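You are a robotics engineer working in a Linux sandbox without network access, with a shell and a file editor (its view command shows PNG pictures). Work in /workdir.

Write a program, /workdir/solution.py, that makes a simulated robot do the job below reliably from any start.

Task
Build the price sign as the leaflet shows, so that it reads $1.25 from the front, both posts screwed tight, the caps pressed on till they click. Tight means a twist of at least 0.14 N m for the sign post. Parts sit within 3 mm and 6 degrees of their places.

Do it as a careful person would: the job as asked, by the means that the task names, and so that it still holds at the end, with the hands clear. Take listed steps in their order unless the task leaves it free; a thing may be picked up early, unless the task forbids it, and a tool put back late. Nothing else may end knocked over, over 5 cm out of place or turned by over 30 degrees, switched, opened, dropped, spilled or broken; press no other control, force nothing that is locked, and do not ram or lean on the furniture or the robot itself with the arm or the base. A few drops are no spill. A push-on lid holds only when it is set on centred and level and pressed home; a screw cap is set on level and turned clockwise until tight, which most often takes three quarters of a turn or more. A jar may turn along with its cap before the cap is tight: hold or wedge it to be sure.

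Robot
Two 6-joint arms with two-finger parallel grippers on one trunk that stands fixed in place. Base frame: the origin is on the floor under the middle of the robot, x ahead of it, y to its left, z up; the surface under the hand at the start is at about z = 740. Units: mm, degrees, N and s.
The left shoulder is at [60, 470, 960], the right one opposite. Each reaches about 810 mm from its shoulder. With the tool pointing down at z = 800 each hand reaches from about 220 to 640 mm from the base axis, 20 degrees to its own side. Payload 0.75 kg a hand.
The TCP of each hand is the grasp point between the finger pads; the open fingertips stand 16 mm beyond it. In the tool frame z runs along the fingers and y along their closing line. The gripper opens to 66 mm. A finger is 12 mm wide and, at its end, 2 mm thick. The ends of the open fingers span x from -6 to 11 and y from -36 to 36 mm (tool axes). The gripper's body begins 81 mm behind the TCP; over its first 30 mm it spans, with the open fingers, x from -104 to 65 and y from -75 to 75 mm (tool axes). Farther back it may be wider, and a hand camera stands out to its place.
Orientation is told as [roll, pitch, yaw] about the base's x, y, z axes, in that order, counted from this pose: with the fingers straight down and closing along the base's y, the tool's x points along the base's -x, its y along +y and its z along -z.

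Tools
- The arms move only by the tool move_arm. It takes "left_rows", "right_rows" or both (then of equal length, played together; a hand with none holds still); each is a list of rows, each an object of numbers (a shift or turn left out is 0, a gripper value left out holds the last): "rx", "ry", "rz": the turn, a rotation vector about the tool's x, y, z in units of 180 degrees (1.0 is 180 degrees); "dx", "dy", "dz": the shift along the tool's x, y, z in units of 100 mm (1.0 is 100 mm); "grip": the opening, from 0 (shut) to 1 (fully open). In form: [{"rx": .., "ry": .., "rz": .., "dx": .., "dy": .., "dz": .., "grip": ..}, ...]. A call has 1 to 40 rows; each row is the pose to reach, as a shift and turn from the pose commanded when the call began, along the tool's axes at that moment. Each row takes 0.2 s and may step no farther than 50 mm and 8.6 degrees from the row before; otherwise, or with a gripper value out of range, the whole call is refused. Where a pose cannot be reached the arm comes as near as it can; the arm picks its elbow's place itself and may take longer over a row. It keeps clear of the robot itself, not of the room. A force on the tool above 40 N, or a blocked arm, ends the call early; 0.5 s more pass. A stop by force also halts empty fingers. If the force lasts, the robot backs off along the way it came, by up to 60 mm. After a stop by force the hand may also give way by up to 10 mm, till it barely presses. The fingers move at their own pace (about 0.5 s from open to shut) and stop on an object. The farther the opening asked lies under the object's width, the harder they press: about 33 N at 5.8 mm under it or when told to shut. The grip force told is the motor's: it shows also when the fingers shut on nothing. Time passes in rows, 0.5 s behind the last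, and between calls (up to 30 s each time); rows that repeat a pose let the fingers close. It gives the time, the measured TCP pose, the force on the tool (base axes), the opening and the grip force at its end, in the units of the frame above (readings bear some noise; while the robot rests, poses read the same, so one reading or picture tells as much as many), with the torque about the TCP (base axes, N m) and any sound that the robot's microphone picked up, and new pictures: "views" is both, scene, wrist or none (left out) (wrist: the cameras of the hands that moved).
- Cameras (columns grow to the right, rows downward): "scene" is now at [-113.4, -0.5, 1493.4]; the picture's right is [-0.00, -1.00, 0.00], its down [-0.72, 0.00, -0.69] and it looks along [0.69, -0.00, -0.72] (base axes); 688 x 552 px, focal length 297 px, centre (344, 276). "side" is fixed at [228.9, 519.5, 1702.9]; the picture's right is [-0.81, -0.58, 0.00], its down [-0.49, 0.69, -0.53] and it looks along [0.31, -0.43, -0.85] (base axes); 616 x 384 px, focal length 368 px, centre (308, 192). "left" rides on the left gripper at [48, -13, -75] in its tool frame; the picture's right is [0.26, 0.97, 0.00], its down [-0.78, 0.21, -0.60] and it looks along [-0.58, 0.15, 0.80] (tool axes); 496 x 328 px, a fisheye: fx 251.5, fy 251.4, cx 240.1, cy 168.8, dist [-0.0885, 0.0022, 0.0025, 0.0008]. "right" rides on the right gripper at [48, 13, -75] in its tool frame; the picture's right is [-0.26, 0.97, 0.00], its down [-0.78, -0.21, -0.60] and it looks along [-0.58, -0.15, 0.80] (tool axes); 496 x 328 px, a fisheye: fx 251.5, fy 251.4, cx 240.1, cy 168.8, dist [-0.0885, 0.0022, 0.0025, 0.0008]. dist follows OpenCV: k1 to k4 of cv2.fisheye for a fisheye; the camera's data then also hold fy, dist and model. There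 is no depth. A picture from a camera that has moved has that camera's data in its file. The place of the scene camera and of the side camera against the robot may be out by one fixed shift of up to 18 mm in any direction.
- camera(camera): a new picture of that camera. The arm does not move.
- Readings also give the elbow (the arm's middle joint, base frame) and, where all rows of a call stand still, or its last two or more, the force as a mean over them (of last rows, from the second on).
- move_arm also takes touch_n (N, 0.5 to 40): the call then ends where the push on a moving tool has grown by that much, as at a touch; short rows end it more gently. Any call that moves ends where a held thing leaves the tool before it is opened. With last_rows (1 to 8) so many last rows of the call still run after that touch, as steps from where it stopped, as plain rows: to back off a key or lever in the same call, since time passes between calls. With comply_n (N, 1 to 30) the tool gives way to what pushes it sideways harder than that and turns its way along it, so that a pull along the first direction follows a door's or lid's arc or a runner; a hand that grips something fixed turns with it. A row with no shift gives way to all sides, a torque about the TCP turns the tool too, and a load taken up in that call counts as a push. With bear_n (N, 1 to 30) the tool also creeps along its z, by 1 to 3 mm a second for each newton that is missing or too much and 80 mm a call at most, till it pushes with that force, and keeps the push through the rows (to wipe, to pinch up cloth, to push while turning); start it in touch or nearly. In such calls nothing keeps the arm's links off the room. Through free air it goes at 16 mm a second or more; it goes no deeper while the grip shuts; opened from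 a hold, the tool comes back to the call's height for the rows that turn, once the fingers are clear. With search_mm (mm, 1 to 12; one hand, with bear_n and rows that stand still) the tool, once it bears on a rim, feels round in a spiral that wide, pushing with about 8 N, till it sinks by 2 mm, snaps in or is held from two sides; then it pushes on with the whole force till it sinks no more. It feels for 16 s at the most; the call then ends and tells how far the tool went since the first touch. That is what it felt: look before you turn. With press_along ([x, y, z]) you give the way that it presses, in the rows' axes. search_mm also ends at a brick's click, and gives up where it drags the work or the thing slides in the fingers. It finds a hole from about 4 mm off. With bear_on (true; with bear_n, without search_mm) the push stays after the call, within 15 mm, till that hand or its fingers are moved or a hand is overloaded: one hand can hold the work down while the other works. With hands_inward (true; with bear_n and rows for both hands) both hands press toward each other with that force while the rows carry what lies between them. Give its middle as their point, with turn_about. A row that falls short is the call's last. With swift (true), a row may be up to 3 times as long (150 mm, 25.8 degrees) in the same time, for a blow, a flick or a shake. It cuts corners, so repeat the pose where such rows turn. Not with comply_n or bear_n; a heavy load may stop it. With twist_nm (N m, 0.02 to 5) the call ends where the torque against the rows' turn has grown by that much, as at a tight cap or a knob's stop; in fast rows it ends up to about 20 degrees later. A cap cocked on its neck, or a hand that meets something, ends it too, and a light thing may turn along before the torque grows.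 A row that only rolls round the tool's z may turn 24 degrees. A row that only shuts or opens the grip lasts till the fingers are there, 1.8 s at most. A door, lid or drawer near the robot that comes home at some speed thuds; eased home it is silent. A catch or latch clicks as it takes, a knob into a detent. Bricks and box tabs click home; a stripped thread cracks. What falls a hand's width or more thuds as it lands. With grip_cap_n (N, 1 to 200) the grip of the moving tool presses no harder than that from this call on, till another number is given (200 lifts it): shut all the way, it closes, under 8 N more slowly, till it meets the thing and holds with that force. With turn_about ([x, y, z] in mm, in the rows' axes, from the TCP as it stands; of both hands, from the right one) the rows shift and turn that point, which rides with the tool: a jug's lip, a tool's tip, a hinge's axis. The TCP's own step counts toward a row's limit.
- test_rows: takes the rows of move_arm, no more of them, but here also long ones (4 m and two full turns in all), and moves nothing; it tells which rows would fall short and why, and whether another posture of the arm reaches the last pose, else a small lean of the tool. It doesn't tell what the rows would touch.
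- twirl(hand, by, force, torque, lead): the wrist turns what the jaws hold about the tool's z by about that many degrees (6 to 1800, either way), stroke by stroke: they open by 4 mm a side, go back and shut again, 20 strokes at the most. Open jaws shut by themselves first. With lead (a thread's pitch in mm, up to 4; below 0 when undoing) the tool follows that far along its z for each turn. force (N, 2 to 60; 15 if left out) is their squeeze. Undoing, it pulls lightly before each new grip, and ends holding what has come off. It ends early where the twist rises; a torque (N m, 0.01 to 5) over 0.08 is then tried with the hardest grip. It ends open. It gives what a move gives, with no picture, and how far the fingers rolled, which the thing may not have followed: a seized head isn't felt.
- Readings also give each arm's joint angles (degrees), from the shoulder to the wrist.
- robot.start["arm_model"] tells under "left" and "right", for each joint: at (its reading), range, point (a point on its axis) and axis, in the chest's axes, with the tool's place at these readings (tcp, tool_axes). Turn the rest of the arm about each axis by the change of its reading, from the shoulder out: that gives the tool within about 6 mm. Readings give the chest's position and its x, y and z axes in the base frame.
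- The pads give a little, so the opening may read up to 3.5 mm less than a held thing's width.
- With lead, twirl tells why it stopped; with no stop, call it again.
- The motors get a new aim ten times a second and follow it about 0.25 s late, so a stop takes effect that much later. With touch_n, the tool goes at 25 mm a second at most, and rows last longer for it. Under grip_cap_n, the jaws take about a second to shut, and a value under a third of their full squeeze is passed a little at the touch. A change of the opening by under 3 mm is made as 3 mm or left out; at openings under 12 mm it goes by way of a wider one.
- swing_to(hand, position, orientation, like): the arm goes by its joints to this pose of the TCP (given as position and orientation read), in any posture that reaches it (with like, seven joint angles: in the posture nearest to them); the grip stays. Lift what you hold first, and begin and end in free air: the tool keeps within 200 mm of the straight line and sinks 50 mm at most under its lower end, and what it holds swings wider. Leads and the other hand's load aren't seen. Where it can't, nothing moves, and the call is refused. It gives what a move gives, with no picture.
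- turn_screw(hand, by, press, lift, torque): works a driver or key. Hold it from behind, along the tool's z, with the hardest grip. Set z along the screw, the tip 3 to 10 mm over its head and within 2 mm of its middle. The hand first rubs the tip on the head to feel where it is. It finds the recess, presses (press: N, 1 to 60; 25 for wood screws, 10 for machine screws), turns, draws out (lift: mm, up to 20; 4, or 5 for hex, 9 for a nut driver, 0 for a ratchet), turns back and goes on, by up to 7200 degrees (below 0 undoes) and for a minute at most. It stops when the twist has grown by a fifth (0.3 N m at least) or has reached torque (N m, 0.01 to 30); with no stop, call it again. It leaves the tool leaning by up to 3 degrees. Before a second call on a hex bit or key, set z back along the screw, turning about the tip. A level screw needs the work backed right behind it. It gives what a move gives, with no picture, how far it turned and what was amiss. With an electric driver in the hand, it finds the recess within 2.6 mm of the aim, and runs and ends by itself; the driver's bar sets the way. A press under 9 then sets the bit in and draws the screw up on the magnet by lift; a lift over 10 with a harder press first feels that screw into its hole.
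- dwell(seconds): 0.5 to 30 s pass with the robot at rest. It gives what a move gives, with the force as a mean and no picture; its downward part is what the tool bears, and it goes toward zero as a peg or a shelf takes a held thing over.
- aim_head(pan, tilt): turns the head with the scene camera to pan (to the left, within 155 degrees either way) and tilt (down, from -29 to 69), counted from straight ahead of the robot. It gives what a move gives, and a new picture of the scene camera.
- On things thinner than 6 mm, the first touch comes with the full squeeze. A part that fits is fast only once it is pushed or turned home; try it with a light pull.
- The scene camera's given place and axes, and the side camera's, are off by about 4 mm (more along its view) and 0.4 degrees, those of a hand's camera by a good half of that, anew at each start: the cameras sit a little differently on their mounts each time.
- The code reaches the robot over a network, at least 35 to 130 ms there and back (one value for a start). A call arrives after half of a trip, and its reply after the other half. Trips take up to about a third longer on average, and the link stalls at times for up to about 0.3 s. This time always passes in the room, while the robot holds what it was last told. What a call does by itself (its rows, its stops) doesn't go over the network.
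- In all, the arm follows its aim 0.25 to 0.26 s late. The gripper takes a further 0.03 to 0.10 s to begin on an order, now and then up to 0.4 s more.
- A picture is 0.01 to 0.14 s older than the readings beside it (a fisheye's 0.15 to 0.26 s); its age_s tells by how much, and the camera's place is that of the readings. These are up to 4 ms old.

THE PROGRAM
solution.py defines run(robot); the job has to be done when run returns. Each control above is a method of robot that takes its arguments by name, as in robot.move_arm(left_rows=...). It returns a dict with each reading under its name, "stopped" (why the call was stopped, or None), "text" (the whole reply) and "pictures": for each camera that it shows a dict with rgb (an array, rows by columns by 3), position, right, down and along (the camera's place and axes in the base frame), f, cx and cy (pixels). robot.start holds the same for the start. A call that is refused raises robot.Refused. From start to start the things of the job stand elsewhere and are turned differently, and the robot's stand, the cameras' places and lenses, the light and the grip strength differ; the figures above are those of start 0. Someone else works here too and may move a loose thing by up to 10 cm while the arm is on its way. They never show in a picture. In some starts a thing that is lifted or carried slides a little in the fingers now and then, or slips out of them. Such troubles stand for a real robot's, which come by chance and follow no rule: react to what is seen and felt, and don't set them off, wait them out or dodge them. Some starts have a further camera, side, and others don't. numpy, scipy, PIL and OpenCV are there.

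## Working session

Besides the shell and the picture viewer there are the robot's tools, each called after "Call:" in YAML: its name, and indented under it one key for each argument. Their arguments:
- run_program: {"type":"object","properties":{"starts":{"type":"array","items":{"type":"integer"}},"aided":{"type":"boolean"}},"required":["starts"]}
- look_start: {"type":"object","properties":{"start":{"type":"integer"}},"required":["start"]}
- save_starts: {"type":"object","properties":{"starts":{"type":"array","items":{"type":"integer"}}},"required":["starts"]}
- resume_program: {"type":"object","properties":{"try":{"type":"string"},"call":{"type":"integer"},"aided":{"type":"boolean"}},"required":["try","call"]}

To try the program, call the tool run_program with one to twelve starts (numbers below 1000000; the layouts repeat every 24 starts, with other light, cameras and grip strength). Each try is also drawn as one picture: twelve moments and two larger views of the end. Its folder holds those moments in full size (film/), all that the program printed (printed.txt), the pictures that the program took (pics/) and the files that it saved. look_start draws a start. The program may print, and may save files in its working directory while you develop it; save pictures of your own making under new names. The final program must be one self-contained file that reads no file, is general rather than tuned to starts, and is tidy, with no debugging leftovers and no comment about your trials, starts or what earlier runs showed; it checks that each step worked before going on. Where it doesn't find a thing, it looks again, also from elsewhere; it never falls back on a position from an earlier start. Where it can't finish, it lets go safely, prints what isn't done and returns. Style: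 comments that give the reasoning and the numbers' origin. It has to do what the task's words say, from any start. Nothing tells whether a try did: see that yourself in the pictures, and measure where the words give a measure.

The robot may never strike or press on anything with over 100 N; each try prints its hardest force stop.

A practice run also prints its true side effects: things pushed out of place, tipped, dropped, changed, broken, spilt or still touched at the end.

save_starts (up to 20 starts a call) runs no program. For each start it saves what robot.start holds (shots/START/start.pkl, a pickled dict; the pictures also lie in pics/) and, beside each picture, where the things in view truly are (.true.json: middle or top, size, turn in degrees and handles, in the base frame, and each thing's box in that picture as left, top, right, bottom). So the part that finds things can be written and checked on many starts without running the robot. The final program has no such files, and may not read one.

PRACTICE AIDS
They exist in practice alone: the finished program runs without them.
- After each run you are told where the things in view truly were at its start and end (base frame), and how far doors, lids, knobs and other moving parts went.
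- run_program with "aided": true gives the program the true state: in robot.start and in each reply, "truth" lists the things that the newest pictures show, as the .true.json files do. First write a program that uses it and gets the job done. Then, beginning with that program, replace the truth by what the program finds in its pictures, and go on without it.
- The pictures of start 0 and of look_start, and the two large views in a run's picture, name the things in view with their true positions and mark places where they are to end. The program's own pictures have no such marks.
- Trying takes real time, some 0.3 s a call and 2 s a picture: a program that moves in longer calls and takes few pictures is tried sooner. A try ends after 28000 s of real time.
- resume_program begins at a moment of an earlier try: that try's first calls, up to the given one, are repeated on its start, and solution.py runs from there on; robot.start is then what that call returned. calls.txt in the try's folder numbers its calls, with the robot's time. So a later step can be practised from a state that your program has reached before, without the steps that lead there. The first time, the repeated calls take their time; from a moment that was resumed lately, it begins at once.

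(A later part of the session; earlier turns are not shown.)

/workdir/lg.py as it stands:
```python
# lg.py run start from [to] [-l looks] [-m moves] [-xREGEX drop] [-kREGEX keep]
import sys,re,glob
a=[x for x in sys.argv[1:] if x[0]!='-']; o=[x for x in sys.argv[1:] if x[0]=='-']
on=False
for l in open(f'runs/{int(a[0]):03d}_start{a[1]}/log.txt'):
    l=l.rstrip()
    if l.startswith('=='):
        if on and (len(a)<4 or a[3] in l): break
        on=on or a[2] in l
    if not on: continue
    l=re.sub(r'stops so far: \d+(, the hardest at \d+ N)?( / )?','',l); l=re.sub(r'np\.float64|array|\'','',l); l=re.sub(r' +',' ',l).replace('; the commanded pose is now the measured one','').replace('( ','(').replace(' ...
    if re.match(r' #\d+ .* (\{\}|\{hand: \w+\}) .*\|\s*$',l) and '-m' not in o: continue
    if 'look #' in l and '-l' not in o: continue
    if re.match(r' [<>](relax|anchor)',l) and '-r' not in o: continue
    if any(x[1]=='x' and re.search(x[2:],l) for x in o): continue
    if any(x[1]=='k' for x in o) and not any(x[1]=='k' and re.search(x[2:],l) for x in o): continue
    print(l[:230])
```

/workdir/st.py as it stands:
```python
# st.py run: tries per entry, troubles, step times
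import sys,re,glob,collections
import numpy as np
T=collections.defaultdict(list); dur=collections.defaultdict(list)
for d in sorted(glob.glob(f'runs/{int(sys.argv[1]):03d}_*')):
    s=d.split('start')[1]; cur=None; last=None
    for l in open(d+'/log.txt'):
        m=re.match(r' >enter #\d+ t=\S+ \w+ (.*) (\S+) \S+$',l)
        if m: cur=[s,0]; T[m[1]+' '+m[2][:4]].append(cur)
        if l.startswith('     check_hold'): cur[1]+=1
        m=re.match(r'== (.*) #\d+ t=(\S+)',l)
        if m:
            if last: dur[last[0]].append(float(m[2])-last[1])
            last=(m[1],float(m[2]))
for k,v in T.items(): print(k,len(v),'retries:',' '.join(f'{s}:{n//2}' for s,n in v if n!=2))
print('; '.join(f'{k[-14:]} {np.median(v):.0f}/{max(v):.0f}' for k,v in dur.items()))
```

Call:
run_program:
  starts: [60,61,62,63,64,65,66,67,68,69,70,71]
  aided: true

```text
start 60: the program ran to its end; ended at 1308 s after 876 calls; force stops 0; side effects: none; picture: runs/020_start60/film.png
truly, at the start (base frame, mm): sign base middle [457.0, 70.0, 755.0], turned 177.0 degrees; tile rail middle [419.0, -272.0, 750.0], turned -64.0 degrees; five tile middle [588.0, -162.0, 780.0], turned -90.0 degrees; dollar tile middle [588.0, -266.0, 780.0], turned -90.0 degrees; point tile middle [588.0, -318.0, 780.0], turned -90.0 degrees; two tile middle [653.0, -188.0, 812.0], turned -90.0 degrees; one tile middle [653.0, -292.0, 812.0], turned -90.0 degrees; grooved rail middle [534.0, -259.0, 751.0], turned -86.0 degrees; red header card middle [660.0, 320.0, 786.0], turned -90.0 degrees; white foot card middle [616.0, 320.0, 767.0], turned -90.0 degrees; sign post middle [394.0, 259.0, 813.0], turned 57.0 degrees; sign post middle [559.0, 235.0, 813.0], turned 89.0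 degrees; post cap middle [379.0, 376.0, 751.0], turned 83.0 degrees; post cap middle [463.0, 457.0, 751.0], turned 114.0 degrees; divider middle [513.0, -635.0, 773.0], turned 0.0 degrees; divider middle [513.0, -595.0, 773.0], turned 0.0 degrees
truly, at the end (base frame, mm): sign base middle [343.0, 123.0, 755.0], turned -22.0 degrees; tile rail middle [345.0, 130.0, 806.0], turned 158.0 degrees; five tile middle [413.0, 102.0, 838.0], turned -22.0 degrees; dollar tile middle [277.0, 157.0, 838.0], turned -22.0 degrees; point tile middle [345.0, 130.0, 838.0], turned -22.0 degrees; two tile middle [375.0, 117.0, 838.0], turned -22.0 degrees; one tile middle [315.0, 142.0, 838.0], turned -22.0 degrees; grooved rail middle [346.0, 130.0, 880.0], turned -22.0 degrees; red header card middle [346.0, 129.0, 921.0], turned -22.0 degrees; white foot card middle [331.0, 93.0, 767.0], turned -22.0 degrees; sign post middle [450.0, 87.0, 829.0], turned -159.0 degrees; sign post middle [242.0, 172.0, 829.0], turned -150.0 degrees; post cap middle [450.0, 87.0, 903.0], turned 62.0 degrees; post cap middle [242.0, 172.0, 903.0], turned 63.0 degrees; divider middle [513.0, -515.0, 773.0], turned 0.0 degrees; divider middle [513.0, -555.0, 773.0], turned 0.0 degrees
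t=1308.0 the header card: a straight move is out of reach

start 61: the program ran to its end; ended at 1229 s after 812 calls; force stops 0; side effects: none; picture: runs/020_start61/film.png
truly, at the start (base frame, mm): sign base middle [410.0, 70.0, 755.0], turned 80.0 degrees; tile rail middle [385.0, -264.0, 750.0], turned 73.0 degrees; five tile middle [588.0, -162.0, 780.0], turned -90.0 degrees; dollar tile middle [588.0, -266.0, 780.0], turned -90.0 degrees; point tile middle [588.0, -318.0, 780.0], turned -90.0 degrees; two tile middle [653.0, -188.0, 812.0], turned -90.0 degrees; one tile middle [653.0, -292.0, 812.0], turned -90.0 degrees; grooved rail middle [472.0, -224.0, 751.0], turned -94.0 degrees; red header card middle [660.0, 320.0, 786.0], turned -90.0 degrees; white foot card middle [616.0, 320.0, 767.0], turned -90.0 degrees; sign post middle [396.0, 251.0, 813.0], turned 71.0 degrees; sign post middle [552.0, 290.0, 813.0], turned 85.0 degrees; post cap middle [360.0, 302.0, 751.0], turned 114.0 degrees; post cap middle [583.0, 342.0, 751.0], turned 124.0 degrees; divider middle [513.0, -635.0, 773.0], turned 0.0 degrees; slotted shelf base middle [565.0, -810.0, 748.0], turned -90.0 degrees
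truly, at the end (base frame, mm): sign base middle [338.0, 97.0, 755.0], turned -14.0 degrees; tile rail middle [339.0, 103.0, 806.0], turned -14.0 degrees; five tile middle [412.0, 85.0, 838.0], turned -14.0 degrees; dollar tile middle [267.0, 121.0, 838.0], turned -14.0 degrees; point tile middle [339.0, 103.0, 838.0], turned -14.0 degrees; two tile middle [371.0, 95.0, 838.0], turned -14.0 degrees; one tile middle [308.0, 111.0, 838.0], turned -14.0 degrees; grooved rail middle [340.0, 104.0, 880.0], turned -14.0 degrees; red header card middle [340.0, 103.0, 921.0], turned -14.0 degrees; white foot card middle [317.0, 29.0, 742.0], turned -11.0 degrees; sign post middle [448.0, 77.0, 829.0], turned -145.0 degrees; sign post middle [231.0, 131.0, 829.0], turned -160.0 degrees; post cap middle [448.0, 77.0, 903.0], turned 101.0 degrees; post cap middle [231.0, 131.0, 903.0], turned 45.0 degrees; divider middle [513.0, -515.0, 773.0], turned 0.0 degrees; divider middle [513.0, -555.0, 773.0], turned 0.0 degrees
t=1229.4 the foot card: the foot card is not where it was; the foot card: the foot card is not where it was; the foot card: the foot card is not where it was; the foot card: the foot card is not where it was; FAILED the foot card

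start 62: the program ran to its end; ended at 1147 s after 752 calls; force stops 0; side effects: none; picture: runs/020_start62/film.png
truly, at the start (base frame, mm): sign base middle [511.0, 88.0, 755.0], turned -9.0 degrees; tile rail middle [284.0, -102.0, 750.0], turned 95.0 degrees; five tile middle [588.0, -112.0, 780.0], turned -90.0 degrees; dollar tile middle [588.0, -216.0, 780.0], turned -90.0 degrees; point tile middle [588.0, -268.0, 780.0], turned -90.0 degrees; two tile middle [653.0, -138.0, 812.0], turned -90.0 degrees; one tile middle [653.0, -242.0, 812.0], turned -90.0 degrees; grooved rail middle [410.0, -192.0, 751.0], turned 66.0 degrees; red header card middle [660.0, 370.0, 786.0], turned -90.0 degrees; white foot card middle [616.0, 370.0, 767.0], turned -90.0 degrees; sign post middle [394.0, 254.0, 813.0], turned 88.0 degrees; sign post middle [463.0, 280.0, 813.0], turned 101.0 degrees; post cap middle [402.0, 379.0, 751.0], turned 94.0 degrees; post cap middle [388.0, 463.0, 751.0], turned -23.0 degrees; divider middle [513.0, -585.0, 773.0], turned 0.0 degrees; divider middle [513.0, -545.0, 773.0], turned 0.0 degrees
truly, at the end (base frame, mm): sign base middle [342.0, 107.0, 755.0], turned -11.0 degrees; tile rail middle [343.0, 115.0, 806.0], turned 169.0 degrees; five tile middle [416.0, 101.0, 838.0], turned -11.0 degrees; dollar tile middle [270.0, 129.0, 838.0], turned -11.0 degrees; point tile middle [343.0, 114.0, 838.0], turned -11.0 degrees; two tile middle [375.0, 108.0, 838.0], turned -11.0 degrees; one tile middle [311.0, 121.0, 838.0], turned -11.0 degrees; grooved rail middle [344.0, 114.0, 880.0], turned 169.0 degrees; red header card middle [343.0, 112.0, 921.0], turned -11.0 degrees; white foot card middle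 [335.0, 76.0, 767.0], turned -11.0 degrees; sign post middle [454.0, 93.0, 829.0], turned -125.0 degrees; sign post middle [234.0, 136.0, 829.0], turned -133.0 degrees; post cap middle [454.0, 93.0, 903.0], turned 52.0 degrees; post cap middle [234.0, 136.0, 903.0], turned -94.0 degrees; divider middle [513.0, -465.0, 773.0], turned 0.0 degrees; divider middle [513.0, -505.0, 773.0], turned 0.0 degrees
t=1147.0

start 63: the program ran to its end; ended at 1355 s after 847 calls; force stops 0; side effects: none; picture: runs/020_start63/film.png
truly, at the start (base frame, mm): sign base middle [480.0, 81.0, 755.0], turned 142.0 degrees; tile rail middle [360.0, -224.0, 750.0], turned -29.0 degrees; five tile middle [588.0, -162.0, 780.0], turned -90.0 degrees; dollar tile middle [588.0, -266.0, 780.0], turned -90.0 degrees; point tile middle [588.0, -318.0, 780.0], turned -90.0 degrees; two tile middle [653.0, -188.0, 812.0], turned -90.0 degrees; one tile middle [653.0, -292.0, 812.0], turned -90.0 degrees; grooved rail middle [537.0, -186.0, 751.0], turned -94.0 degrees; red header card middle [660.0, 320.0, 786.0], turned -90.0 degrees; white foot card middle [616.0, 320.0, 767.0], turned -90.0 degrees; sign post middle [425.0, 255.0, 813.0], turned 88.0 degrees; sign post middle [494.0, 252.0, 813.0], turned 91.0 degrees; post cap middle [516.0, 420.0, 751.0], turned -140.0 degrees; post cap middle [361.0, 520.0, 751.0], turned 138.0 degrees; divider middle [513.0, -635.0, 773.0], turned 0.0 degrees; divider middle [513.0, -595.0, 773.0], turned 0.0 degrees
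truly, at the end (base frame, mm): sign base middle [355.0, 106.0, 755.0], turned -19.0 degrees; tile rail middle [357.0, 113.0, 806.0], turned 161.0 degrees; five tile middle [427.0, 89.0, 838.0], turned -19.0 degrees; dollar tile middle [286.0, 137.0, 838.0], turned -19.0 degrees; point tile middle [357.0, 113.0, 838.0], turned -18.0 degrees; two tile middle [388.0, 102.0, 838.0], turned -19.0 degrees; one tile middle [326.0, 123.0, 838.0], turned -19.0 degrees; grooved rail middle [358.0, 113.0, 880.0], turned -19.0 degrees; red header card middle [359.0, 116.0, 921.0], turned -19.0 degrees; white foot card middle [344.0, 75.0, 767.0], turned -19.0 degrees; sign post middle [463.0, 76.0, 829.0], turned 164.0 degrees; sign post middle [252.0, 150.0, 829.0], turned -136.0 degrees; post cap middle [463.0, 76.0, 903.0], turned 21.0 degrees; post cap middle [252.0, 150.0, 903.0], turned 87.0 degrees; divider middle [513.0, -515.0, 773.0], turned 0.0 degrees; divider middle [513.0, -555.0, 773.0], turned 0.0 degrees
t=1354.8

start 64: the program ran to its end; ended at 1397 s after 889 calls; force stops 0; side effects: none; picture: runs/020_start64/film.png
truly, at the start (base frame, mm): sign base middle [398.0, 155.0, 755.0], turned 176.0 degrees; tile rail middle [448.0, -61.0, 750.0], turned 73.0 degrees; five tile middle [588.0, -162.0, 780.0], turned -90.0 degrees; dollar tile middle [588.0, -266.0, 780.0], turned -90.0 degrees; point tile middle [588.0, -318.0, 780.0], turned -90.0 degrees; two tile middle [653.0, -188.0, 812.0], turned -90.0 degrees; one tile middle [653.0, -292.0, 812.0], turned -90.0 degrees; grooved rail middle [515.0, -337.0, 751.0], turned 110.0 degrees; red header card middle [660.0, 320.0, 786.0], turned -90.0 degrees; white foot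 card middle [616.0, 320.0, 767.0], turned -90.0 degrees; sign post middle [422.0, 246.0, 813.0], turned 125.0 degrees; sign post middle [480.0, 342.0, 813.0], turned 86.0 degrees; post cap middle [580.0, 426.0, 751.0], turned -134.0 degrees; post cap middle [504.0, 472.0, 751.0], turned 71.0 degrees; three tile middle [588.0, -214.0, 780.0], turned -90.0 degrees; seven tile middle [653.0, -240.0, 812.0], turned -90.0 degrees
truly, at the end (base frame, mm): sign base middle [340.0, 124.0, 755.0], turned -27.0 degrees; tile rail middle [343.0, 131.0, 806.0], turned -27.0 degrees; five tile middle [408.0, 98.0, 838.0], turned -27.0 degrees; dollar tile middle [276.0, 164.0, 838.0], turned -26.0 degrees; point tile middle [342.0, 131.0, 838.0], turned -27.0 degrees; two tile middle [372.0, 116.0, 838.0], turned -27.0 degrees; one tile middle [313.0, 146.0, 838.0], turned -26.0 degrees; grooved rail middle [344.0, 131.0, 880.0], turned -27.0 degrees; red header card middle [345.0, 135.0, 921.0], turned -27.0 degrees; white foot card middle [325.0, 95.0, 767.0], turned -27.0 degrees; sign post middle [443.0, 81.0, 829.0], turned -92.0 degrees; sign post middle [243.0, 181.0, 829.0], turned -146.0 degrees; post cap middle [243.0, 181.0, 903.0], turned -162.0 degrees; post cap middle [443.0, 81.0, 903.0], turned 44.0 degrees; divider middle [513.0, -515.0, 773.0], turned 0.0 degrees; divider middle [513.0, -555.0, 773.0], turned 0.0 degrees
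t=1397.1 the tile rail: the tile rail is not where it was

start 65: the program ran to its end; ended at 892 s after 650 calls; force stops 0; side effects: none; picture: runs/020_start65/film.png
truly, at the start (base frame, mm): sign base middle [465.0, 43.0, 755.0], turned -77.0 degrees; tile rail middle [525.0, -290.0, 750.0], turned -79.0 degrees; five tile middle [588.0, -162.0, 780.0], turned -90.0 degrees; dollar tile middle [588.0, -266.0, 780.0], turned -90.0 degrees; point tile middle [588.0, -318.0, 780.0], turned -90.0 degrees; two tile middle [653.0, -188.0, 812.0], turned -90.0 degrees; one tile middle [653.0, -292.0, 812.0], turned -90.0 degrees; grooved rail middle [383.0, -227.0, 751.0], turned -57.0 degrees; red header card middle [660.0, 320.0, 786.0], turned -90.0 degrees; white foot card middle [616.0, 320.0, 767.0], turned -90.0 degrees; sign post middle [544.0, 294.0, 813.0], turned 121.0 degrees; sign post middle [538.0, 225.0, 813.0], turned 111.0 degrees; post cap middle [416.0, 313.0, 751.0], turned -178.0 degrees; post cap middle [505.0, 379.0, 751.0], turned -143.0 degrees; three tile middle [588.0, -214.0, 780.0], turned -90.0 degrees
truly, at the end (base frame, mm): sign base middle [349.0, 137.0, 755.0], turned -29.0 degrees; tile rail middle [352.0, 143.0, 806.0], turned 151.0 degrees; five tile middle [347.0, -7.0, 754.0], turned -60.0 degrees; dollar tile middle [588.0, -266.0, 780.0], turned -90.0 degrees; point tile middle [588.0, -318.0, 780.0], turned -90.0 degrees; two tile middle [381.0, 127.0, 838.0], turned -29.0 degrees; one tile middle [322.0, 158.0, 838.0], turned -29.0 degrees; grooved rail middle [307.0, -21.0, 751.0], turned 120.0 degrees; red header card middle [660.0, 320.0, 786.0], turned -90.0 degrees; white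 foot card middle [616.0, 320.0, 767.0], turned -90.0 degrees; sign post middle [254.0, 197.0, 829.0], turned -106.0 degrees; sign post middle [451.0, 90.0, 829.0], turned -142.0 degrees; post cap middle [416.0, 313.0, 751.0], turned -178.0 degrees; post cap middle [505.0, 379.0, 751.0], turned -143.0 degrees; three tile middle [588.0, -214.0, 780.0], turned -90.0 degrees; seven tile middle [653.0, -240.0, 812.0], turned -90.0 degrees
t=892.0 the tile '$': no grip on the tile suits; the tile '$': no grip on the tile suits; the tile '$': no grip on the tile suits; the tile '$': no grip on the tile suits; FAILED the tile '$'; the tile '.': no grip on the point tile suits; the tile '.': no grip on the point tile suits; the tile '.': no grip on the point tile suits; the tile '.': no grip on the point tile suits; FAILED the tile '.'; the tile '5': a straight move is out of reach; the tile '5': a pose is out of the right arm's reach; the tile '5': a pose is out of the right arm's reach; the tile '5': a pose is out of the right arm's reach; FAILED the tile '5'; while clearing the hands: the tile is not where it was

start 66: the program ran to its end; ended at 1699 s after 1174 calls; force stops 2, the hardest at 40 N; side effects: none; picture: runs/020_start66/film.png
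truly, at the start (base frame, mm): sign base middle [592.0, 65.0, 755.0], turned 113.0 degrees; tile rail middle [485.0, -279.0, 750.0], turned -76.0 degrees; five tile middle [588.0, -162.0, 780.0], turned -90.0 degrees; dollar tile middle [588.0, -266.0, 780.0], turned -90.0 degrees; point tile middle [588.0, -318.0, 780.0], turned -90.0 degrees; two tile middle [653.0, -188.0, 812.0], turned -90.0 degrees; one tile middle [653.0, -292.0, 812.0], turned -90.0 degrees; grooved rail middle [346.0, -134.0, 751.0], turned -106.0 degrees; red header card middle [660.0, 320.0, 786.0], turned -90.0 degrees; white foot card middle [616.0, 320.0, 767.0], turned -90.0 degrees; sign post middle [404.0, 183.0, 813.0], turned 123.0 degrees; sign post middle [417.0, 272.0, 813.0], turned 119.0 degrees; post cap middle [451.0, 353.0, 751.0], turned 106.0 degrees; post cap middle [394.0, 483.0, 751.0], turned -130.0 degrees; divider middle [513.0, -635.0, 773.0], turned 0.0 degrees; divider middle [513.0, -595.0, 773.0], turned 0.0 degrees
truly, at the end (base frame, mm): sign base middle [344.0, 93.0, 755.0], turned -12.0 degrees; tile rail middle [346.0, 100.0, 806.0], turned 168.0 degrees; five tile middle [418.0, 84.0, 838.0], turned -12.0 degrees; dollar tile middle [273.0, 115.0, 838.0], turned -12.0 degrees; point tile middle [346.0, 99.0, 838.0], turned -12.0 degrees; two tile middle [378.0, 92.0, 838.0], turned -12.0 degrees; one tile middle [314.0, 106.0, 838.0], turned -12.0 degrees; grooved rail middle [346.0, 100.0, 880.0], turned 168.0 degrees; red header card middle [345.0, 99.0, 921.0], turned -12.0 degrees; white foot card middle [337.0, 61.0, 767.0], turned -12.0 degrees; sign post middle [455.0, 76.0, 829.0], turned -93.0 degrees; sign post middle [237.0, 124.0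, 829.0], turned -110.0 degrees; post cap middle [455.0, 76.0, 903.0], turned 94.0 degrees; post cap middle [237.0, 124.0, 903.0], turned -172.0 degrees; divider middle [513.0, -515.0, 773.0], turned 0.0 degrees; divider middle [513.0, -555.0, 773.0], turned 0.0 degrees
t=1698.8 bringing the base within reach: the base is not where it was; the header card: the header card does not go in

start 67: the program ran to its end; ended at 1301 s after 847 calls; force stops 0; side effects: none; picture: runs/020_start67/film.png
truly, at the start (base frame, mm): sign base middle [423.0, 99.0, 755.0], turned 164.0 degrees; tile rail middle [585.0, -61.0, 750.0], turned -8.0 degrees; five tile middle [588.0, -162.0, 780.0], turned -90.0 degrees; dollar tile middle [588.0, -266.0, 780.0], turned -90.0 degrees; point tile middle [588.0, -318.0, 780.0], turned -90.0 degrees; two tile middle [653.0, -188.0, 812.0], turned -90.0 degrees; one tile middle [653.0, -292.0, 812.0], turned -90.0 degrees; grooved rail middle [408.0, -171.0, 751.0], turned -91.0 degrees; red header card middle [660.0, 320.0, 786.0], turned -90.0 degrees; white foot card middle [616.0, 320.0, 767.0], turned -90.0 degrees; sign post middle [389.0, 253.0, 813.0], turned 80.0 degrees; sign post middle [380.0, 313.0, 813.0], turned 114.0 degrees; post cap middle [575.0, 319.0, 751.0], turned 66.0 degrees; post cap middle [600.0, 494.0, 751.0], turned 10.0 degrees; divider middle [513.0, -635.0, 773.0], turned 0.0 degrees; divider middle [513.0, -595.0, 773.0], turned 0.0 degrees
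truly, at the end (base frame, mm): sign base middle [362.0, 126.0, 755.0], turned -23.0 degrees; tile rail middle [365.0, 132.0, 806.0], turned 157.0 degrees; five tile middle [433.0, 103.0, 838.0], turned -23.0 degrees; dollar tile middle [296.0, 161.0, 838.0], turned -23.0 degrees; point tile middle [364.0, 132.0, 838.0], turned -23.0 degrees; two tile middle [394.0, 119.0, 838.0], turned -23.0 degrees; one tile middle [334.0, 145.0, 838.0], turned -23.0 degrees; grooved rail middle [365.0, 133.0, 880.0], turned 157.0 degrees; red header card middle [364.0, 129.0, 921.0], turned -23.0 degrees; white foot card middle [350.0, 96.0, 767.0], turned -23.0 degrees; sign post middle [468.0, 89.0, 829.0], turned -145.0 degrees; sign post middle [262.0, 177.0, 829.0], turned -109.0 degrees; post cap middle [468.0, 89.0, 903.0], turned 13.0 degrees; post cap middle [262.0, 177.0, 903.0], turned -42.0 degrees; divider middle [513.0, -515.0, 773.0], turned 0.0 degrees; divider middle [513.0, -555.0, 773.0], turned 0.0 degrees
t=1300.8

start 68: the program ran to its end; ended at 1245 s after 786 calls; force stops 0; side effects: none; picture: runs/020_start68/film.png
truly, at the start (base frame, mm): sign base middle [407.0, 86.0, 755.0], turned 29.0 degrees; tile rail middle [357.0, -244.0, 750.0], turned 53.0 degrees; five tile middle [588.0, -162.0, 780.0], turned -90.0 degrees; dollar tile middle [588.0, -266.0, 780.0], turned -90.0 degrees; point tile middle [588.0, -318.0, 780.0], turned -90.0 degrees; two tile middle [653.0, -188.0, 812.0], turned -90.0 degrees; one tile middle [653.0, -292.0, 812.0], turned -90.0 degrees; grooved rail middle [504.0, -179.0, 751.0], turned -82.0 degrees; red header card middle [660.0, 320.0, 786.0], turned -90.0 degrees; white foot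 card middle [616.0, 320.0, 767.0], turned -90.0 degrees; sign post middle [511.0, 228.0, 813.0], turned 103.0 degrees; sign post middle [409.0, 233.0, 813.0], turned 74.0 degrees; post cap middle [427.0, 284.0, 751.0], turned 107.0 degrees; post cap middle [496.0, 302.0, 751.0], turned 127.0 degrees; divider middle [513.0, -635.0, 773.0], turned 0.0 degrees; divider middle [513.0, -595.0, 773.0], turned 0.0 degrees
truly, at the end (base frame, mm): sign base middle [342.0, 93.0, 755.0], turned -19.0 degrees; tile rail middle [344.0, 99.0, 806.0], turned -19.0 degrees; five tile middle [415.0, 75.0, 838.0], turned -19.0 degrees; dollar tile middle [275.0, 123.0, 838.0], turned -19.0 degrees; point tile middle [344.0, 99.0, 838.0], turned -19.0 degrees; two tile middle [376.0, 88.0, 838.0], turned -19.0 degrees; one tile middle [313.0, 110.0, 838.0], turned -19.0 degrees; grooved rail middle [345.0, 100.0, 880.0], turned 161.0 degrees; red header card middle [346.0, 100.0, 921.0], turned -19.0 degrees; white foot card middle [332.0, 62.0, 767.0], turned -19.0 degrees; sign post middle [239.0, 137.0, 829.0], turned -131.0 degrees; sign post middle [450.0, 63.0, 829.0], turned -143.0 degrees; post cap middle [450.0, 63.0, 903.0], turned -62.0 degrees; post cap middle [239.0, 137.0, 903.0], turned 107.0 degrees; divider middle [513.0, -515.0, 773.0], turned 0.0 degrees; divider middle [513.0, -555.0, 773.0], turned 0.0 degrees
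t=1245.1

start 69: the program ran to its end; ended at 1573 s after 1056 calls; force stops 0; side effects: sign foot is still touched; picture: runs/020_start69/film.png
truly, at the start (base frame, mm): sign base middle [460.0, 68.0, 755.0], turned -128.0 degrees; tile rail middle [466.0, -277.0, 750.0], turned -94.0 degrees; five tile middle [588.0, -162.0, 780.0], turned -90.0 degrees; dollar tile middle [588.0, -266.0, 780.0], turned -90.0 degrees; point tile middle [588.0, -318.0, 780.0], turned -90.0 degrees; two tile middle [653.0, -188.0, 812.0], turned -90.0 degrees; one tile middle [653.0, -292.0, 812.0], turned -90.0 degrees; grooved rail middle [534.0, -256.0, 751.0], turned -94.0 degrees; red header card middle [660.0, 320.0, 786.0], turned -90.0 degrees; white foot card middle [616.0, 320.0, 767.0], turned -90.0 degrees; sign post middle [444.0, 263.0, 813.0], turned 87.0 degrees; sign post middle [512.0, 345.0, 813.0], turned 72.0 degrees; post cap middle [336.0, 231.0, 751.0], turned 86.0 degrees; post cap middle [392.0, 514.0, 751.0], turned 115.0 degrees; divider middle [513.0, -635.0, 773.0], turned 0.0 degrees; divider middle [513.0, -595.0, 773.0], turned 0.0 degrees
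truly, at the end (base frame, mm): sign base middle [364.0, 124.0, 755.0], turned -17.0 degrees; tile rail middle [366.0, 131.0, 806.0], turned 163.0 degrees; five tile middle [437.0, 109.0, 838.0], turned -17.0 degrees; dollar tile middle [296.0, 152.0, 838.0], turned -17.0 degrees; point tile middle [366.0, 131.0, 838.0], turned -17.0 degrees; two tile middle [397.0, 121.0, 838.0], turned -17.0 degrees; one tile middle [335.0, 140.0, 838.0], turned -17.0 degrees; grooved rail middle [366.0, 131.0, 880.0], turned 163.0 degrees; red header card middle [322.0, 89.0, 758.0], turned -22.0 degrees; white foot card middle [297.0, -15.0, 823.0], turned -91.0 degrees; sign post middle [473.0, 98.0, 829.0], turned -117.0 degrees; sign post middle [259.0, 164.0, 829.0], turned -151.0 degrees; post cap middle [473.0, 98.0, 903.0], turned -171.0 degrees; post cap middle [259.0, 164.0, 903.0], turned 68.0 degrees; three tile middle [588.0, -214.0, 780.0], turned -90.0 degrees; divider middle [513.0, -515.0, 773.0], turned 0.0 degrees
t=1572.6 the tile rail: the tile rail is not where it was; the header card: the header card is not where it was; the header card: the header card is not where it was; the header card: the header card is not where it was; the header card: the header card is not where it was; FAILED the header card; the foot card: the base is not where it was; the foot card: the base is not where it was; the foot card: no grip on the foot card suits; the foot card: no grip on the foot card suits; FAILED the foot card; while clearing the hands: the foot card is not where it was

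start 70: the program ran to its end; ended at 1199 s after 770 calls; force stops 1, the hardest at 52 N; side effects: none; picture: runs/020_start70/film.png
truly, at the start (base frame, mm): sign base middle [467.0, 43.0, 755.0], turned 18.0 degrees; tile rail middle [369.0, -224.0, 750.0], turned 98.0 degrees; five tile middle [588.0, -162.0, 780.0], turned -90.0 degrees; dollar tile middle [588.0, -266.0, 780.0], turned -90.0 degrees; point tile middle [588.0, -318.0, 780.0], turned -90.0 degrees; two tile middle [653.0, -188.0, 812.0], turned -90.0 degrees; one tile middle [653.0, -292.0, 812.0], turned -90.0 degrees; grooved rail middle [484.0, -284.0, 751.0], turned 99.0 degrees; red header card middle [660.0, 320.0, 786.0], turned -90.0 degrees; white foot card middle [616.0, 320.0, 767.0], turned -90.0 degrees; sign post middle [583.0, 227.0, 813.0], turned 51.0 degrees; sign post middle [406.0, 259.0, 813.0], turned 97.0 degrees; post cap middle [571.0, 373.0, 751.0], turned 104.0 degrees; post cap middle [455.0, 431.0, 751.0], turned 56.0 degrees; divider middle [513.0, -635.0, 773.0], turned 0.0 degrees; slotted shelf base middle [565.0, -810.0, 748.0], turned -90.0 degrees
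truly, at the end (base frame, mm): sign base middle [347.0, 121.0, 755.0], turned -20.0 degrees; tile rail middle [350.0, 127.0, 806.0], turned -20.0 degrees; five tile middle [419.0, 101.0, 838.0], turned -20.0 degrees; dollar tile middle [280.0, 153.0, 838.0], turned -20.0 degrees; point tile middle [349.0, 127.0, 838.0], turned -20.0 degrees; two tile middle [380.0, 116.0, 838.0], turned -20.0 degrees; one tile middle [318.0, 138.0, 838.0], turned -20.0 degrees; grooved rail middle [350.0, 128.0, 880.0], turned -20.0 degrees; red header card middle [351.0, 129.0, 921.0], turned -20.0 degrees; white foot card middle [336.0, 91.0, 767.0], turned -20.0 degrees; sign post middle [245.0, 167.0, 829.0], turned -154.0 degrees; sign post middle [455.0, 89.0, 829.0], turned -119.0 degrees; post cap middle [245.0, 167.0, 903.0], turned 55.0 degrees; post cap middle [455.0, 89.0, 903.0], turned 6.0 degrees; divider middle [513.0, -515.0, 773.0], turned 0.0 degrees; divider middle [513.0, -555.0, 773.0], turned 0.0 degrees
t=1198.6

start 71: the program ran to its end; ended at 1153 s after 760 calls; force stops 0; side effects: none; picture: runs/020_start71/film.png
truly, at the start (base frame, mm): sign base middle [379.0, 70.0, 755.0], turned -51.0 degrees; tile rail middle [684.0, -351.0, 750.0], turned 7.0 degrees; five tile middle [588.0, -112.0, 780.0], turned -90.0 degrees; dollar tile middle [588.0, -216.0, 780.0], turned -90.0 degrees; point tile middle [588.0, -268.0, 780.0], turned -90.0 degrees; two tile middle [653.0, -138.0, 812.0], turned -90.0 degrees; one tile middle [653.0, -242.0, 812.0], turned -90.0 degrees; grooved rail middle [539.0, -145.0, 751.0], turned 85.0 degrees; red header card middle [660.0, 370.0, 786.0], turned -90.0 degrees; white foot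 card middle [616.0, 370.0, 767.0], turned -90.0 degrees; sign post middle [483.0, 288.0, 813.0], turned 113.0 degrees; sign post middle [352.0, 301.0, 813.0], turned 59.0 degrees; post cap middle [449.0, 453.0, 751.0], turned 33.0 degrees; post cap middle [577.0, 503.0, 751.0], turned -69.0 degrees; divider middle [513.0, -585.0, 773.0], turned 0.0 degrees; divider middle [513.0, -545.0, 773.0], turned 0.0 degrees
truly, at the end (base frame, mm): sign base middle [349.0, 122.0, 755.0], turned -30.0 degrees; tile rail middle [352.0, 128.0, 806.0], turned 150.0 degrees; five tile middle [417.0, 91.0, 838.0], turned -30.0 degrees; dollar tile middle [288.0, 165.0, 838.0], turned -30.0 degrees; point tile middle [352.0, 128.0, 838.0], turned -30.0 degrees; two tile middle [381.0, 112.0, 838.0], turned -30.0 degrees; one tile middle [323.0, 145.0, 838.0], turned -30.0 degrees; grooved rail middle [353.0, 128.0, 880.0], turned 150.0 degrees; red header card middle [352.0, 127.0, 921.0], turned -30.0 degrees; white foot card middle [332.0, 95.0, 767.0], turned -30.0 degrees; sign post middle [256.0, 185.0, 829.0], turned -114.0 degrees; sign post middle [450.0, 72.0, 829.0], turned 173.0 degrees; post cap middle [450.0, 72.0, 903.0], turned -152.0 degrees; post cap middle [256.0, 185.0, 903.0], turned -160.0 degrees; divider middle [513.0, -465.0, 773.0], turned 0.0 degrees; divider middle [513.0, -505.0, 773.0], turned 0.0 degrees
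t=1153.4 the tile rail: the tile rail is not where it was
```

```bash
cd /workdir && python st.py 20
```

```text
post 13.8 24 retries: 60:2 62:1 65:1 71:1
tile rail 106. 12 retries: 
tile rail 74.0 12 retries: 65:1
tile 14.0 47 retries: 60:2 60:1 60:2 62:1 62:1 63:1 64:2 64:2 64:2 65:1 65:18 66:1 66:2 67:1 67:1 67:2 68:2 69:1 69:1 70:1 71:2 71:2
point tile 14.0 11 retries: 64:1 66:2 69:2 70:1 71:1
grooved rail 32.0 11 retries: 62:2
cap 10.0 22 retries: 60:2 61:2 61:1 62:1 63:2 64:2 64:1 67:1 68:1 68:1 69:1 70:1 71:1
header card 11.0 12 retries: 60:1 62:2 63:4 66:23 68:6 69:17
foot card 11.0 10 retries: 60:1 61:2 62:1 63:2 64:1 67:2 68:2 70:1 71:1
ding the parts 37/61; e within reach 90/376; the right post 152/168;  the left post 128/180; the right post 28/32;  the left post 26/29; the tile rail 108/137; l within reach 37/43; the tile '$' 55/64; the tile '1' 59/70; the tile '.' 52/60; the tile '2' 53/65; the tile '5' 49/197; e grooved rail 60/71; the right cap 63/84; the left cap 58/69; he header card 78/271; the foot card 67/304
```

```bash
cd /workdir && cp -r src bak/src020 && for s in 60 62 63 64 66 67 68 70 71; do echo "-- $s"; python lg.py 20 $s "== the header" "== the foot" | grep "take\|is_home\|!!" | cut -c1-190 | sed 's/np.True_/T/' | tail -3;  grep "end head\|end foot" runs/020_start$s/log.txt | cut -c1-170; done
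```

```text
-- 60
 >take #794 t=1171.8 (left, header card, ([0., 0., 71.]), 0, 30, est [671.4 315.7 785.2] true@794 [660.0, 320.0, 786.0] yaw -90.0 tilt 0)
 <take #809 t=1189.6 (2.7, [1.45 0.08 2.81 0.46 0.71 0.15])
 <is_home #836 t=1247.1 (header card, T, [-0.17 0.37 0.12 -0.61 0.18 -0.20], est [355.5 123.3 921.2] true@836 [346.0, 129.0, 921.0] yaw -22.0 tilt 1)
   end header card [0.15 7.55 140.56 0.28 0.07 -0.11] est [355.3 122.6 920.8] true@874 [346.0, 129.0, 921.0] yaw -22.0 tilt 1
   end foot card [-0.00 -32.50 4.00 0.00 0.00 0.00] est [341.1  86.1 766.1] true@874 [331.0, 93.0, 767.0] yaw -22.0 tilt 0
-- 62
 >take #663 t=990.6 (left, header card, ([0., 0., 71.]), 0, 30, est [668.3 367.3 785.4] true@663 [660.0, 370.0, 786.0] yaw -90.0 tilt 0)
 <take #676 t=1010.2 (2.8, [0.55 -0.03 -0.68 0.34 0.15 0.11])
 <is_home #708 t=1058.1 (header card, T, [-0.31 -0.06 0.29 3.89 0.03 -0.28], est [348.8 109.5 921. ] true@708 [343.0, 112.0, 921.0] yaw -11.0 tilt 4)
   end header card [-0.72 7.46 139.83 3.70 -0.10 0.13] est [349.1 109.3 920.4] true@749 [343.0, 112.0, 921.0] yaw -11.0 tilt 5
   end foot card [0.00 -32.50 4.00 0.00 0.00 0.00] est [342.5  72.8 766.5] true@749 [335.0, 76.0, 767.0] yaw -11.0 tilt 0
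-- 63
 >take #732 t=1148.5 (left, header card, ([-25., 0., 71.]), 180, -30, est [659.5 317.5 785.4] true@732 [660.0, 320.0, 786.0] yaw -90.0 tilt 0)
 <take #747 t=1170.7 (2.7, [-0.97 0.01 1.73 -2.32 -8.74 -0.79])
 <is_home #799 t=1265.5 (header card, T, [-0.59 -0.05 0.65 -4.17 -0.13 -0.12], est [355.4 112.9 921.8] true@799 [359.0, 116.0, 921.0] yaw -19.0 tilt 5)
   end header card [0.82 7.75 140.68 -4.35 0.27 -0.17] est [357.2 113.2 921.3] true@844 [359.0, 116.0, 921.0] yaw -19.0 tilt 5
   end foot card [-0.00 -32.50 4.00 0.00 0.00 0.00] est [342.1  72.2 766.8] true@844 [344.0, 75.0, 767.0] yaw -19.0 tilt 0
-- 64
 >take #806 t=1253.5 (left, header card, ([-25., 0., 71.]), 180, -30, est [666.8 323. 784.5] true@806 [660.0, 320.0, 786.0] yaw -90.0 tilt 0)
 <take #821 t=1276.2 (2.8, [-2.05 0.43 2.51 -2.53 -4.61 -0.58])
 <is_home #845 t=1316.6 (header card, T, [0.13 -0.09 0.94 -4.95 0.18 0.07], est [350.5 131.7 921.8] true@845 [345.0, 135.0, 921.0] yaw -27.0 tilt 6)
   end header card [0.13 8.67 140.17 -5.67 0.38 -0.15] est [350.7 130.4 920.2] true@886 [345.0, 135.0, 921.0] yaw -27.0 tilt 6
   end foot card [0.00 -32.50 4.00 0.00 0.00 0.00] est [331.1  90.5 766. ] true@886 [325.0, 95.0, 767.0] yaw -27.0 tilt 0
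-- 66
 >take #1110 t=1595.2 (left, header card, ([0., 0., 71.]), 0, 30, est [347.6 100. 964.3] true@1110 [344.0, 98.0, 965.0] yaw -13.0 tilt 1)
 <take #1112 t=1597.5 (2.9, [-1.09 0.15 5.87 -0.14 25.71 -0.01])
 <is_home #1136 t=1629.0 (header card, T, [-0.02 1.11 -0.17 -0.22 0.13 0.24], est [349.6 101.6 920.8] true@1136 [345.0, 99.0, 921.0] yaw -12.0 tilt 1)
   end header card [-0.33 7.45 141.08 1.71 0.08 -0.05] est [349.2 100.1 920.8] true@1172 [345.0, 99.0, 921.0] yaw -12.0 tilt 1
   end foot card [0.00 -32.50 4.00 0.00 0.00 0.00] est [342.1  63.3 765.4] true@1172 [337.0, 61.0, 767.0] yaw -12.0 tilt 0
-- 67
 >take #760 t=1145.2 (left, header card, ([0., 0., 71.]), 0, 30, est [660.5 321.4 785.6] true@760 [660.0, 320.0, 786.0] yaw -90.0 tilt 0)
 <take #774 t=1164.5 (2.8, [-0.36 0.08 -1.01 0.38 0.59 0.04])
 <is_home #797 t=1222.8 (header card, T, [0.70 0.76 0.94 5.87 0.25 0.17], est [362.5 129.7 921.7] true@797 [364.0, 129.0, 921.0] yaw -23.0 tilt 6)
   end header card [0.80 7.96 140.26 5.45 0.16 -0.02] est [362.5 129.2 920.8] true@844 [364.0, 129.0, 921.0] yaw -23.0 tilt 6
   end foot card [0.00 -32.50 4.00 0.00 0.00 0.00] est [348.2  96.3 766.6] true@844 [350.0, 96.0, 767.0] yaw -23.0 tilt 0
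-- 68
 >take #662 t=1032.2 (left, header card, ([-25., 0., 71.]), 180, -30, est [661.6 322. 785.7] true@662 [660.0, 320.0, 786.0] yaw -90.0 tilt 0)
 <take #677 t=1054.2 (2.8, [-0.38 0.41 0.56 -2.45 -6.07 -0.46])
 <is_home #744 t=1160.1 (header card, T, [0.23 -0.16 0.02 -0.02 0.16 -0.03], est [345.5 101.8 921.7] true@744 [346.0, 100.0, 921.0] yaw -19.0 tilt 1)
   end header card [-0.04 8.41 140.43 -0.82 0.17 -0.06] est [345.5 101.9 921.3] true@784 [346.0, 100.0, 921.0] yaw -19.0 tilt 1
   end foot card [-0.00 -32.50 4.00 0.00 0.00 0.00] est [332.3  63.4 766.6] true@784 [332.0, 62.0, 767.0] yaw -19.0 tilt 0
-- 70
 >take #696 t=1052.7 (left, header card, ([0., 0., 71.]), 0, 30, est [664.9 317. 785. ] true@696 [660.0, 320.0, 786.0] yaw -90.0 tilt 0)
 <take #709 t=1071.2 (2.8, [0.14 0.10 -0.77 0.49 0.23 -0.04])
 <is_home #732 t=1122.5 (header card, T, [0.49 0.81 0.09 -0.08 0.26 0.28], est [352.3 124.3 921. ] true@732 [351.0, 129.0, 921.0] yaw -20.0 tilt 1)
   end header card [-0.13 7.85 140.86 -0.57 0.02 0.05] est [350.5 119.4 921. ] true@768 [351.0, 129.0, 921.0] yaw -20.0 tilt 1
   end foot card [-0.00 -32.50 4.00 0.00 0.00 0.00] est [336.9  81.7 766. ] true@768 [336.0, 91.0, 767.0] yaw -20.0 tilt 0
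-- 71
 >take #681 t=1030.7 (left, header card, ([0., 0., 71.]), 0, 15, est [663.3 369.9 785.2] true@681 [660.0, 370.0, 786.0] yaw -90.0 tilt 0)
 <take #693 t=1047.8 (2.7, [0.44 0.16 -0.59 0.36 0.35 0.19])
 <is_home #716 t=1079.4 (header card, T, [0.32 1.47 0.08 -0.48 0.21 0.10], est [354.6 126.3 920.9] true@716 [352.0, 127.0, 921.0] yaw -30.0 tilt 2)
   end header card [0.22 7.60 140.26 1.17 0.11 -0.03] est [353.4 125.  920.7] true@757 [352.0, 127.0, 921.0] yaw -30.0 tilt 2
   end foot card [0.00 -32.50 4.00 0.00 0.00 0.00] est [334.5  92.  766.1] true@757 [332.0, 95.0, 767.0] yaw -30.0 tilt 0
```

```bash
cd /workdir && python lg.py 20 69 "== the header" "== the foot" | cut -c1-150 | sed 's/sd \[[^]]*\]//; s/ sd / /' | head -90
```

```text
== the header card #694 t=1042.0 cpu=211
 >take #694 t=1042.0 (left, header card, ([-25., 0., 71.]), 0, 30, est [664.7 316.5 785.1] true@694 [660.0, 320.0, 786.0] yaw -90.0 tilt 0)
 <clasp #706 t=1060.0 (header card, 2.9, 33.2)
 <take #709 t=1062.9 (2.9, [0.06 0.02 -1.09 0.19 1.44 -0.05])
 <watch #710 t=1069.2 (([-64.37, -121.74, 89.39]), ([-0., 0.89, -0.46]))
 >enter #716 t=1076.8 left header card 11.0 6
 check_hold #719 [0.35 0.94 14.06 0.59 0.03 -0.28]  F [1.4, -1.8, 2.4] w 2.9
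 slide #720 [1.05 -0.35 20.94 0.02 -0.19 0.19] F [1.9, -0.3, -6.3] w 2.9
 check_hold #723 [1.21 -0.33 21.65 -0.13 -0.26 0.17]  F [1.0, -0.8, -6.3] w 2.9
 slide #724 [-0.87 -0.78 16.64 -0.02 0.22 -0.09] F [0.3, -2.0, 3.7] w 2.9
 check_hold #727 [-0.87 -0.66 16.16 -0.02 0.28 -0.16]  F [-0.7, -0.7, 3.0] w 2.9
 slide #728 [-0.40 -0.18 15.18 0.02 0.09 -0.19] F [2.9, -3.7, 2.5] w 2.9
 slide #729 [2.66 -2.45 10.54 -0.55 -0.83 -0.16] F [-0.5, 0.0, 12.4] w 2.9
 check_hold #732 [1.93 -1.24 10.01 -0.42 -0.11 -0.13]  F [-0.7, 0.5, 12.1] w 2.9
 nudge #733 [0.03 0.47 10.28 -0.33 -0.66 0.14] F [-3.6, 2.2, 13.4] w 2.9
 check_hold #736 [-0.75 0.81 10.11 -0.33 -0.03 0.20]  F [-2.1, 2.0, 13.5] w 2.9
 nudge #737 [6.01 -4.79 10.78 -0.77 -1.23 -0.41] F [1.9, -1.8, 11.6] w 2.9
 check_hold #740 [4.67 -5.21 10.17 -0.88 -0.13 -0.32]  F [1.8, -1.0, 10.8] w 2.9
 slide #741 [0.84 0.05 20.65 -0.11 -0.06 -0.00] F [1.2, 0.1, -6.8] w 2.9
 check_hold #744 [1.46 0.76 21.13 0.08 -0.08 -0.23]  F [1.8, -0.6, -5.9] w 2.9
 slide #745 [-0.04 0.45 17.50 -0.06 -0.05 -0.03] F [1.4, 0.0, 4.0] w 2.9
 check_hold #748 [-0.50 0.81 16.62 -0.09 0.03 0.07]  F [0.4, -0.8, 3.1] w 2.9
 slide #749 [0.26 -1.23 13.61 -0.25 0.14 0.06] F [-1.9, 2.4, 1.4] w 2.9
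 slide #750 [3.33 -1.41 9.98 -0.39 -0.63 0.13] F [-0.1, -1.6, 12.6] w 2.9
 check_hold #753 [2.63 -1.11 9.96 -0.38 -0.04 0.16]  F [0.5, -2.4, 11.9] w 2.9
 nudge #754 [-0.57 0.67 10.31 -0.48 -0.80 0.00] F [0.9, -1.4, 12.2] w 2.9
 check_hold #757 [-1.37 0.72 9.88 -0.41 0.02 -0.10]  F [0.4, 0.0, 12.9] w 2.9
 nudge #758 [4.97 -2.67 10.43 -0.45 -0.97 -0.17] F [0.2, -1.0, 11.5] w 2.9
 check_hold #761 [3.98 -1.85 9.99 -0.01 -0.12 -0.33]  F [0.4, -1.2, 10.7] w 2.9
 nudge #762 [-1.19 0.77 10.18 -0.13 -0.55 0.14] F [-1.0, 1.1, 12.3] w 2.9
 check_hold #765 [-1.51 0.89 9.87 -0.08 -0.07 0.01]  F [-0.1, 0.2, 12.0] w 2.9
 slide #766 [0.82 -0.73 20.94 -0.18 -0.39 -0.12] F [-0.4, 0.3, -6.0] w 2.9
 check_hold #769 [1.04 -0.23 21.62 0.14 -0.42 -0.21]  F [-0.2, -0.7, -5.8] w 2.9
 slide #770 [0.91 -0.61 15.84 0.01 -0.03 -0.23] F [-0.3, -0.5, 2.3] w 2.9
 check_hold #773 [0.30 -0.41 15.10 -0.08 0.20 -0.07]  F [0.3, -0.6, 2.1] w 2.9
 slide #774 [0.37 1.07 13.78 0.08 0.09 0.05] F [2.5, -5.4, 0.7] w 2.9
 slide #775 [2.83 -0.17 10.45 -0.39 -0.67 0.18] F [-0.3, -1.1, 9.3] w 2.9
 check_hold #778 [2.85 -0.14 10.65 -0.67 -0.70 0.37]  F [0.2, -0.9, 8.6] w 2.9
 nudge #779 [-0.44 -0.74 10.13 -0.09 -0.52 -0.83] F [-0.2, -0.7, 11.1] w 2.9
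 check_hold #782 [-0.96 -0.92 9.92 -0.08 -0.09 -0.95]  F [-0.3, 0.0, 11.1] w 2.9
 nudge #783 [4.61 1.91 10.17 -0.18 -0.41 1.79] F [-0.9, 0.8, 10.2] w 2.9
 check_hold #786 [4.35 2.11 9.92 -0.20 -0.08 1.77]  F [-1.4, 0.4, 10.4] w 2.9
 nudge #787 [-1.51 -4.17 10.19 -0.63 -0.66 -2.43] F [-0.4, -0.4, 11.9] w 2.9
 check_hold #790 [-2.36 -4.39 10.02 -0.64 -0.00 -2.42]  F [-0.7, 0.5, 11.0] w 2.9
 slide #791 [1.24 -0.18 19.33 -0.10 -0.19 -0.02] F [-3.7, 5.6, -2.9] w 2.9
 check_hold #794 [1.52 0.60 19.46 0.36 -0.19 -0.16]  F [-3.3, 6.1, -1.3] w 2.9
 slide #795 [0.61 0.73 15.60 -0.05 -0.25 0.07] F [3.3, -5.8, 1.8] w 2.9
 slide #796 [1.14 0.67 10.16 -0.08 -0.45 0.12] F [-2.1, 1.7, 9.6] w 2.9
 check_hold #799 [0.64 0.55 9.93 -0.18 -0.07 0.06]  F [-2.5, 2.7, 9.7] w 2.9
 nudge #800 [1.16 -0.05 10.11 -0.09 -0.69 -0.06] F [4.5, -3.5, 11.2] w 2.9
 check_hold #803 [0.52 0.24 9.85 0.13 -0.14 -0.16]  F [3.6, -3.7, 10.7] w 2.9
 nudge #804 [1.24 0.04 10.09 -0.01 -0.71 0.14] F [2.0, -0.4, 11.2] w 2.9
 check_hold #807 [0.46 0.07 9.87 -0.01 -0.15 0.12]  F [1.9, 0.1, 11.5] w 2.9
 nudge #808 [0.46 -0.06 10.39 -0.20 -0.46 -0.08] F [3.3, -3.7, 9.0] w 2.9
 check_hold #811 [0.31 -0.14 10.12 -0.29 -0.36 -0.02]  F [3.9, -3.9, 8.3] w 2.9
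 slide #812 [1.56 -0.17 20.92 -0.26 -0.49 0.04] F [0.4, -0.3, -5.8] w 2.9
 check_hold #815 [1.45 0.09 20.92 -0.11 -0.38 -0.10]  F [1.5, -1.2, -6.2] w 2.9
 slide #816 [0.01 1.17 15.19 0.16 0.00 0.21] F [0.4, 0.0, 4.8] w 2.9
 slide #817 [2.53 -0.44 10.24 -0.37 -0.62 -0.12] F [-0.3, -1.4, 9.4] w 2.9
 check_hold #820 [2.04 -0.32 9.98 -0.51 -0.25 -0.06]  F [-0.7, -1.9, 8.5] w 2.9
 nudge #821 [-0.11 0.82 10.23 -0.37 -0.68 0.11] F [-0.5, -0.4, 11.5] w 2.9
 check_hold #824 [-0.81 0.72 9.82 -0.39 -0.07 0.10]  F [-0.4, -1.2, 12.5] w 2.9
 nudge #825 [5.33 -0.71 9.92 -0.39 -0.84 -0.18] F [0.8, -3.0, 11.2] w 2.9
 check_hold #828 [4.02 -0.62 9.77 -0.45 -0.03 -0.14]  F [-0.6, -3.0, 10.1] w 2.9
 nudge #829 [-1.81 1.95 10.66 -0.30 -0.55 0.34] F [-0.5, 3.0, 8.7] w 2.9
 check_hold #832 [-2.14 1.84 9.73 -0.05 -0.04 0.11]  F [-1.2, 3.6, 8.5] w 2.9
 slide #833 [0.98 0.23 21.40 -0.10 -0.30 0.10] F [0.0, -0.6, -6.5] w 2.9
 check_hold #836 [0.86 0.45 21.83 0.03 -0.29 0.08]  F [0.8, -0.7, -5.5] w 2.9
 slide #837 [-0.51 -0.30 17.28 -0.27 -0.07 0.24] F [0.5, -1.3, 3.5] w 2.9
 check_hold #840 [-0.70 -0.16 16.84 -0.22 0.04 0.10]  F [-0.2, -1.0, 4.1] w 2.9
 slide #841 [1.36 -0.30 15.28 0.20 -0.36 -0.36] F [-1.7, 2.7, 1.0] w 2.9
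 slide #842 [2.35 -0.93 10.46 0.01 -0.55 -0.10] F [-0.6, -1.4, 9.4] w 2.9
 check_hold #845 [1.67 -0.41 9.94 0.27 -0.29 -0.11]  F [-0.8, -1.0, 8.9] w 2.9
 nudge #846 [-0.76 -1.58 10.07 0.04 -0.49 -0.18] F [-0.8, 3.0, 8.8] w 2.9
 check_hold #849 [-1.29 -2.18 9.90 0.14 -0.03 -0.29]  F [-0.6, 2.7, 7.5] w 2.9
 nudge #850 [3.16 1.99 9.95 -0.11 -0.30 0.67] F [-2.3, -0.5, 10.5] w 2.9
 check_hold #853 [2.95 2.08 9.56 0.03 -0.12 0.49]  F [-1.9, 0.1, 10.9] w 2.9
 nudge #854 [-1.63 -6.35 8.35 -0.12 -0.20 -1.11] F [1.7, -2.2, 7.0] w 2.9
 check_hold #857 [-3.49 -6.66 6.15 -0.37 0.33 -1.06]  F [0.2, -1.1, 6.1] w 2.9
 #860 t=1219.7 move_arm left {} -> p[341.3, 132.7, 961.8] F[-0.6, 2.0, -2.6] T[-0.16, 0.02, -0.16] w21.8 | heard: thud
!! #864 t=1222.5 the header card: the header card is not where it was @ slot_header settle is_home confirm
 >get_clear #864 t=1222.5 []
 >peer #868 t=1226.9 [369.5 125.04 879.49]
!! #874 t=1233.7 the header card: the header card is not where it was @ slot_header placed is_home confirm
 >get_clear #874 t=1233.7 []
 >peer #877 t=1236.9 [369.47 125.22 879.46]
!! #883 t=1242.9 the header card: the header card is not where it was @ slot_header placed is_home confirm
 >get_clear #883 t=1242.9 []
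 >peer #886 t=1245.7 [369.48 125.3 879.47]
!! #892 t=1252.0 the header card: the header card is not where it was @ slot_header placed is_home confirm
```

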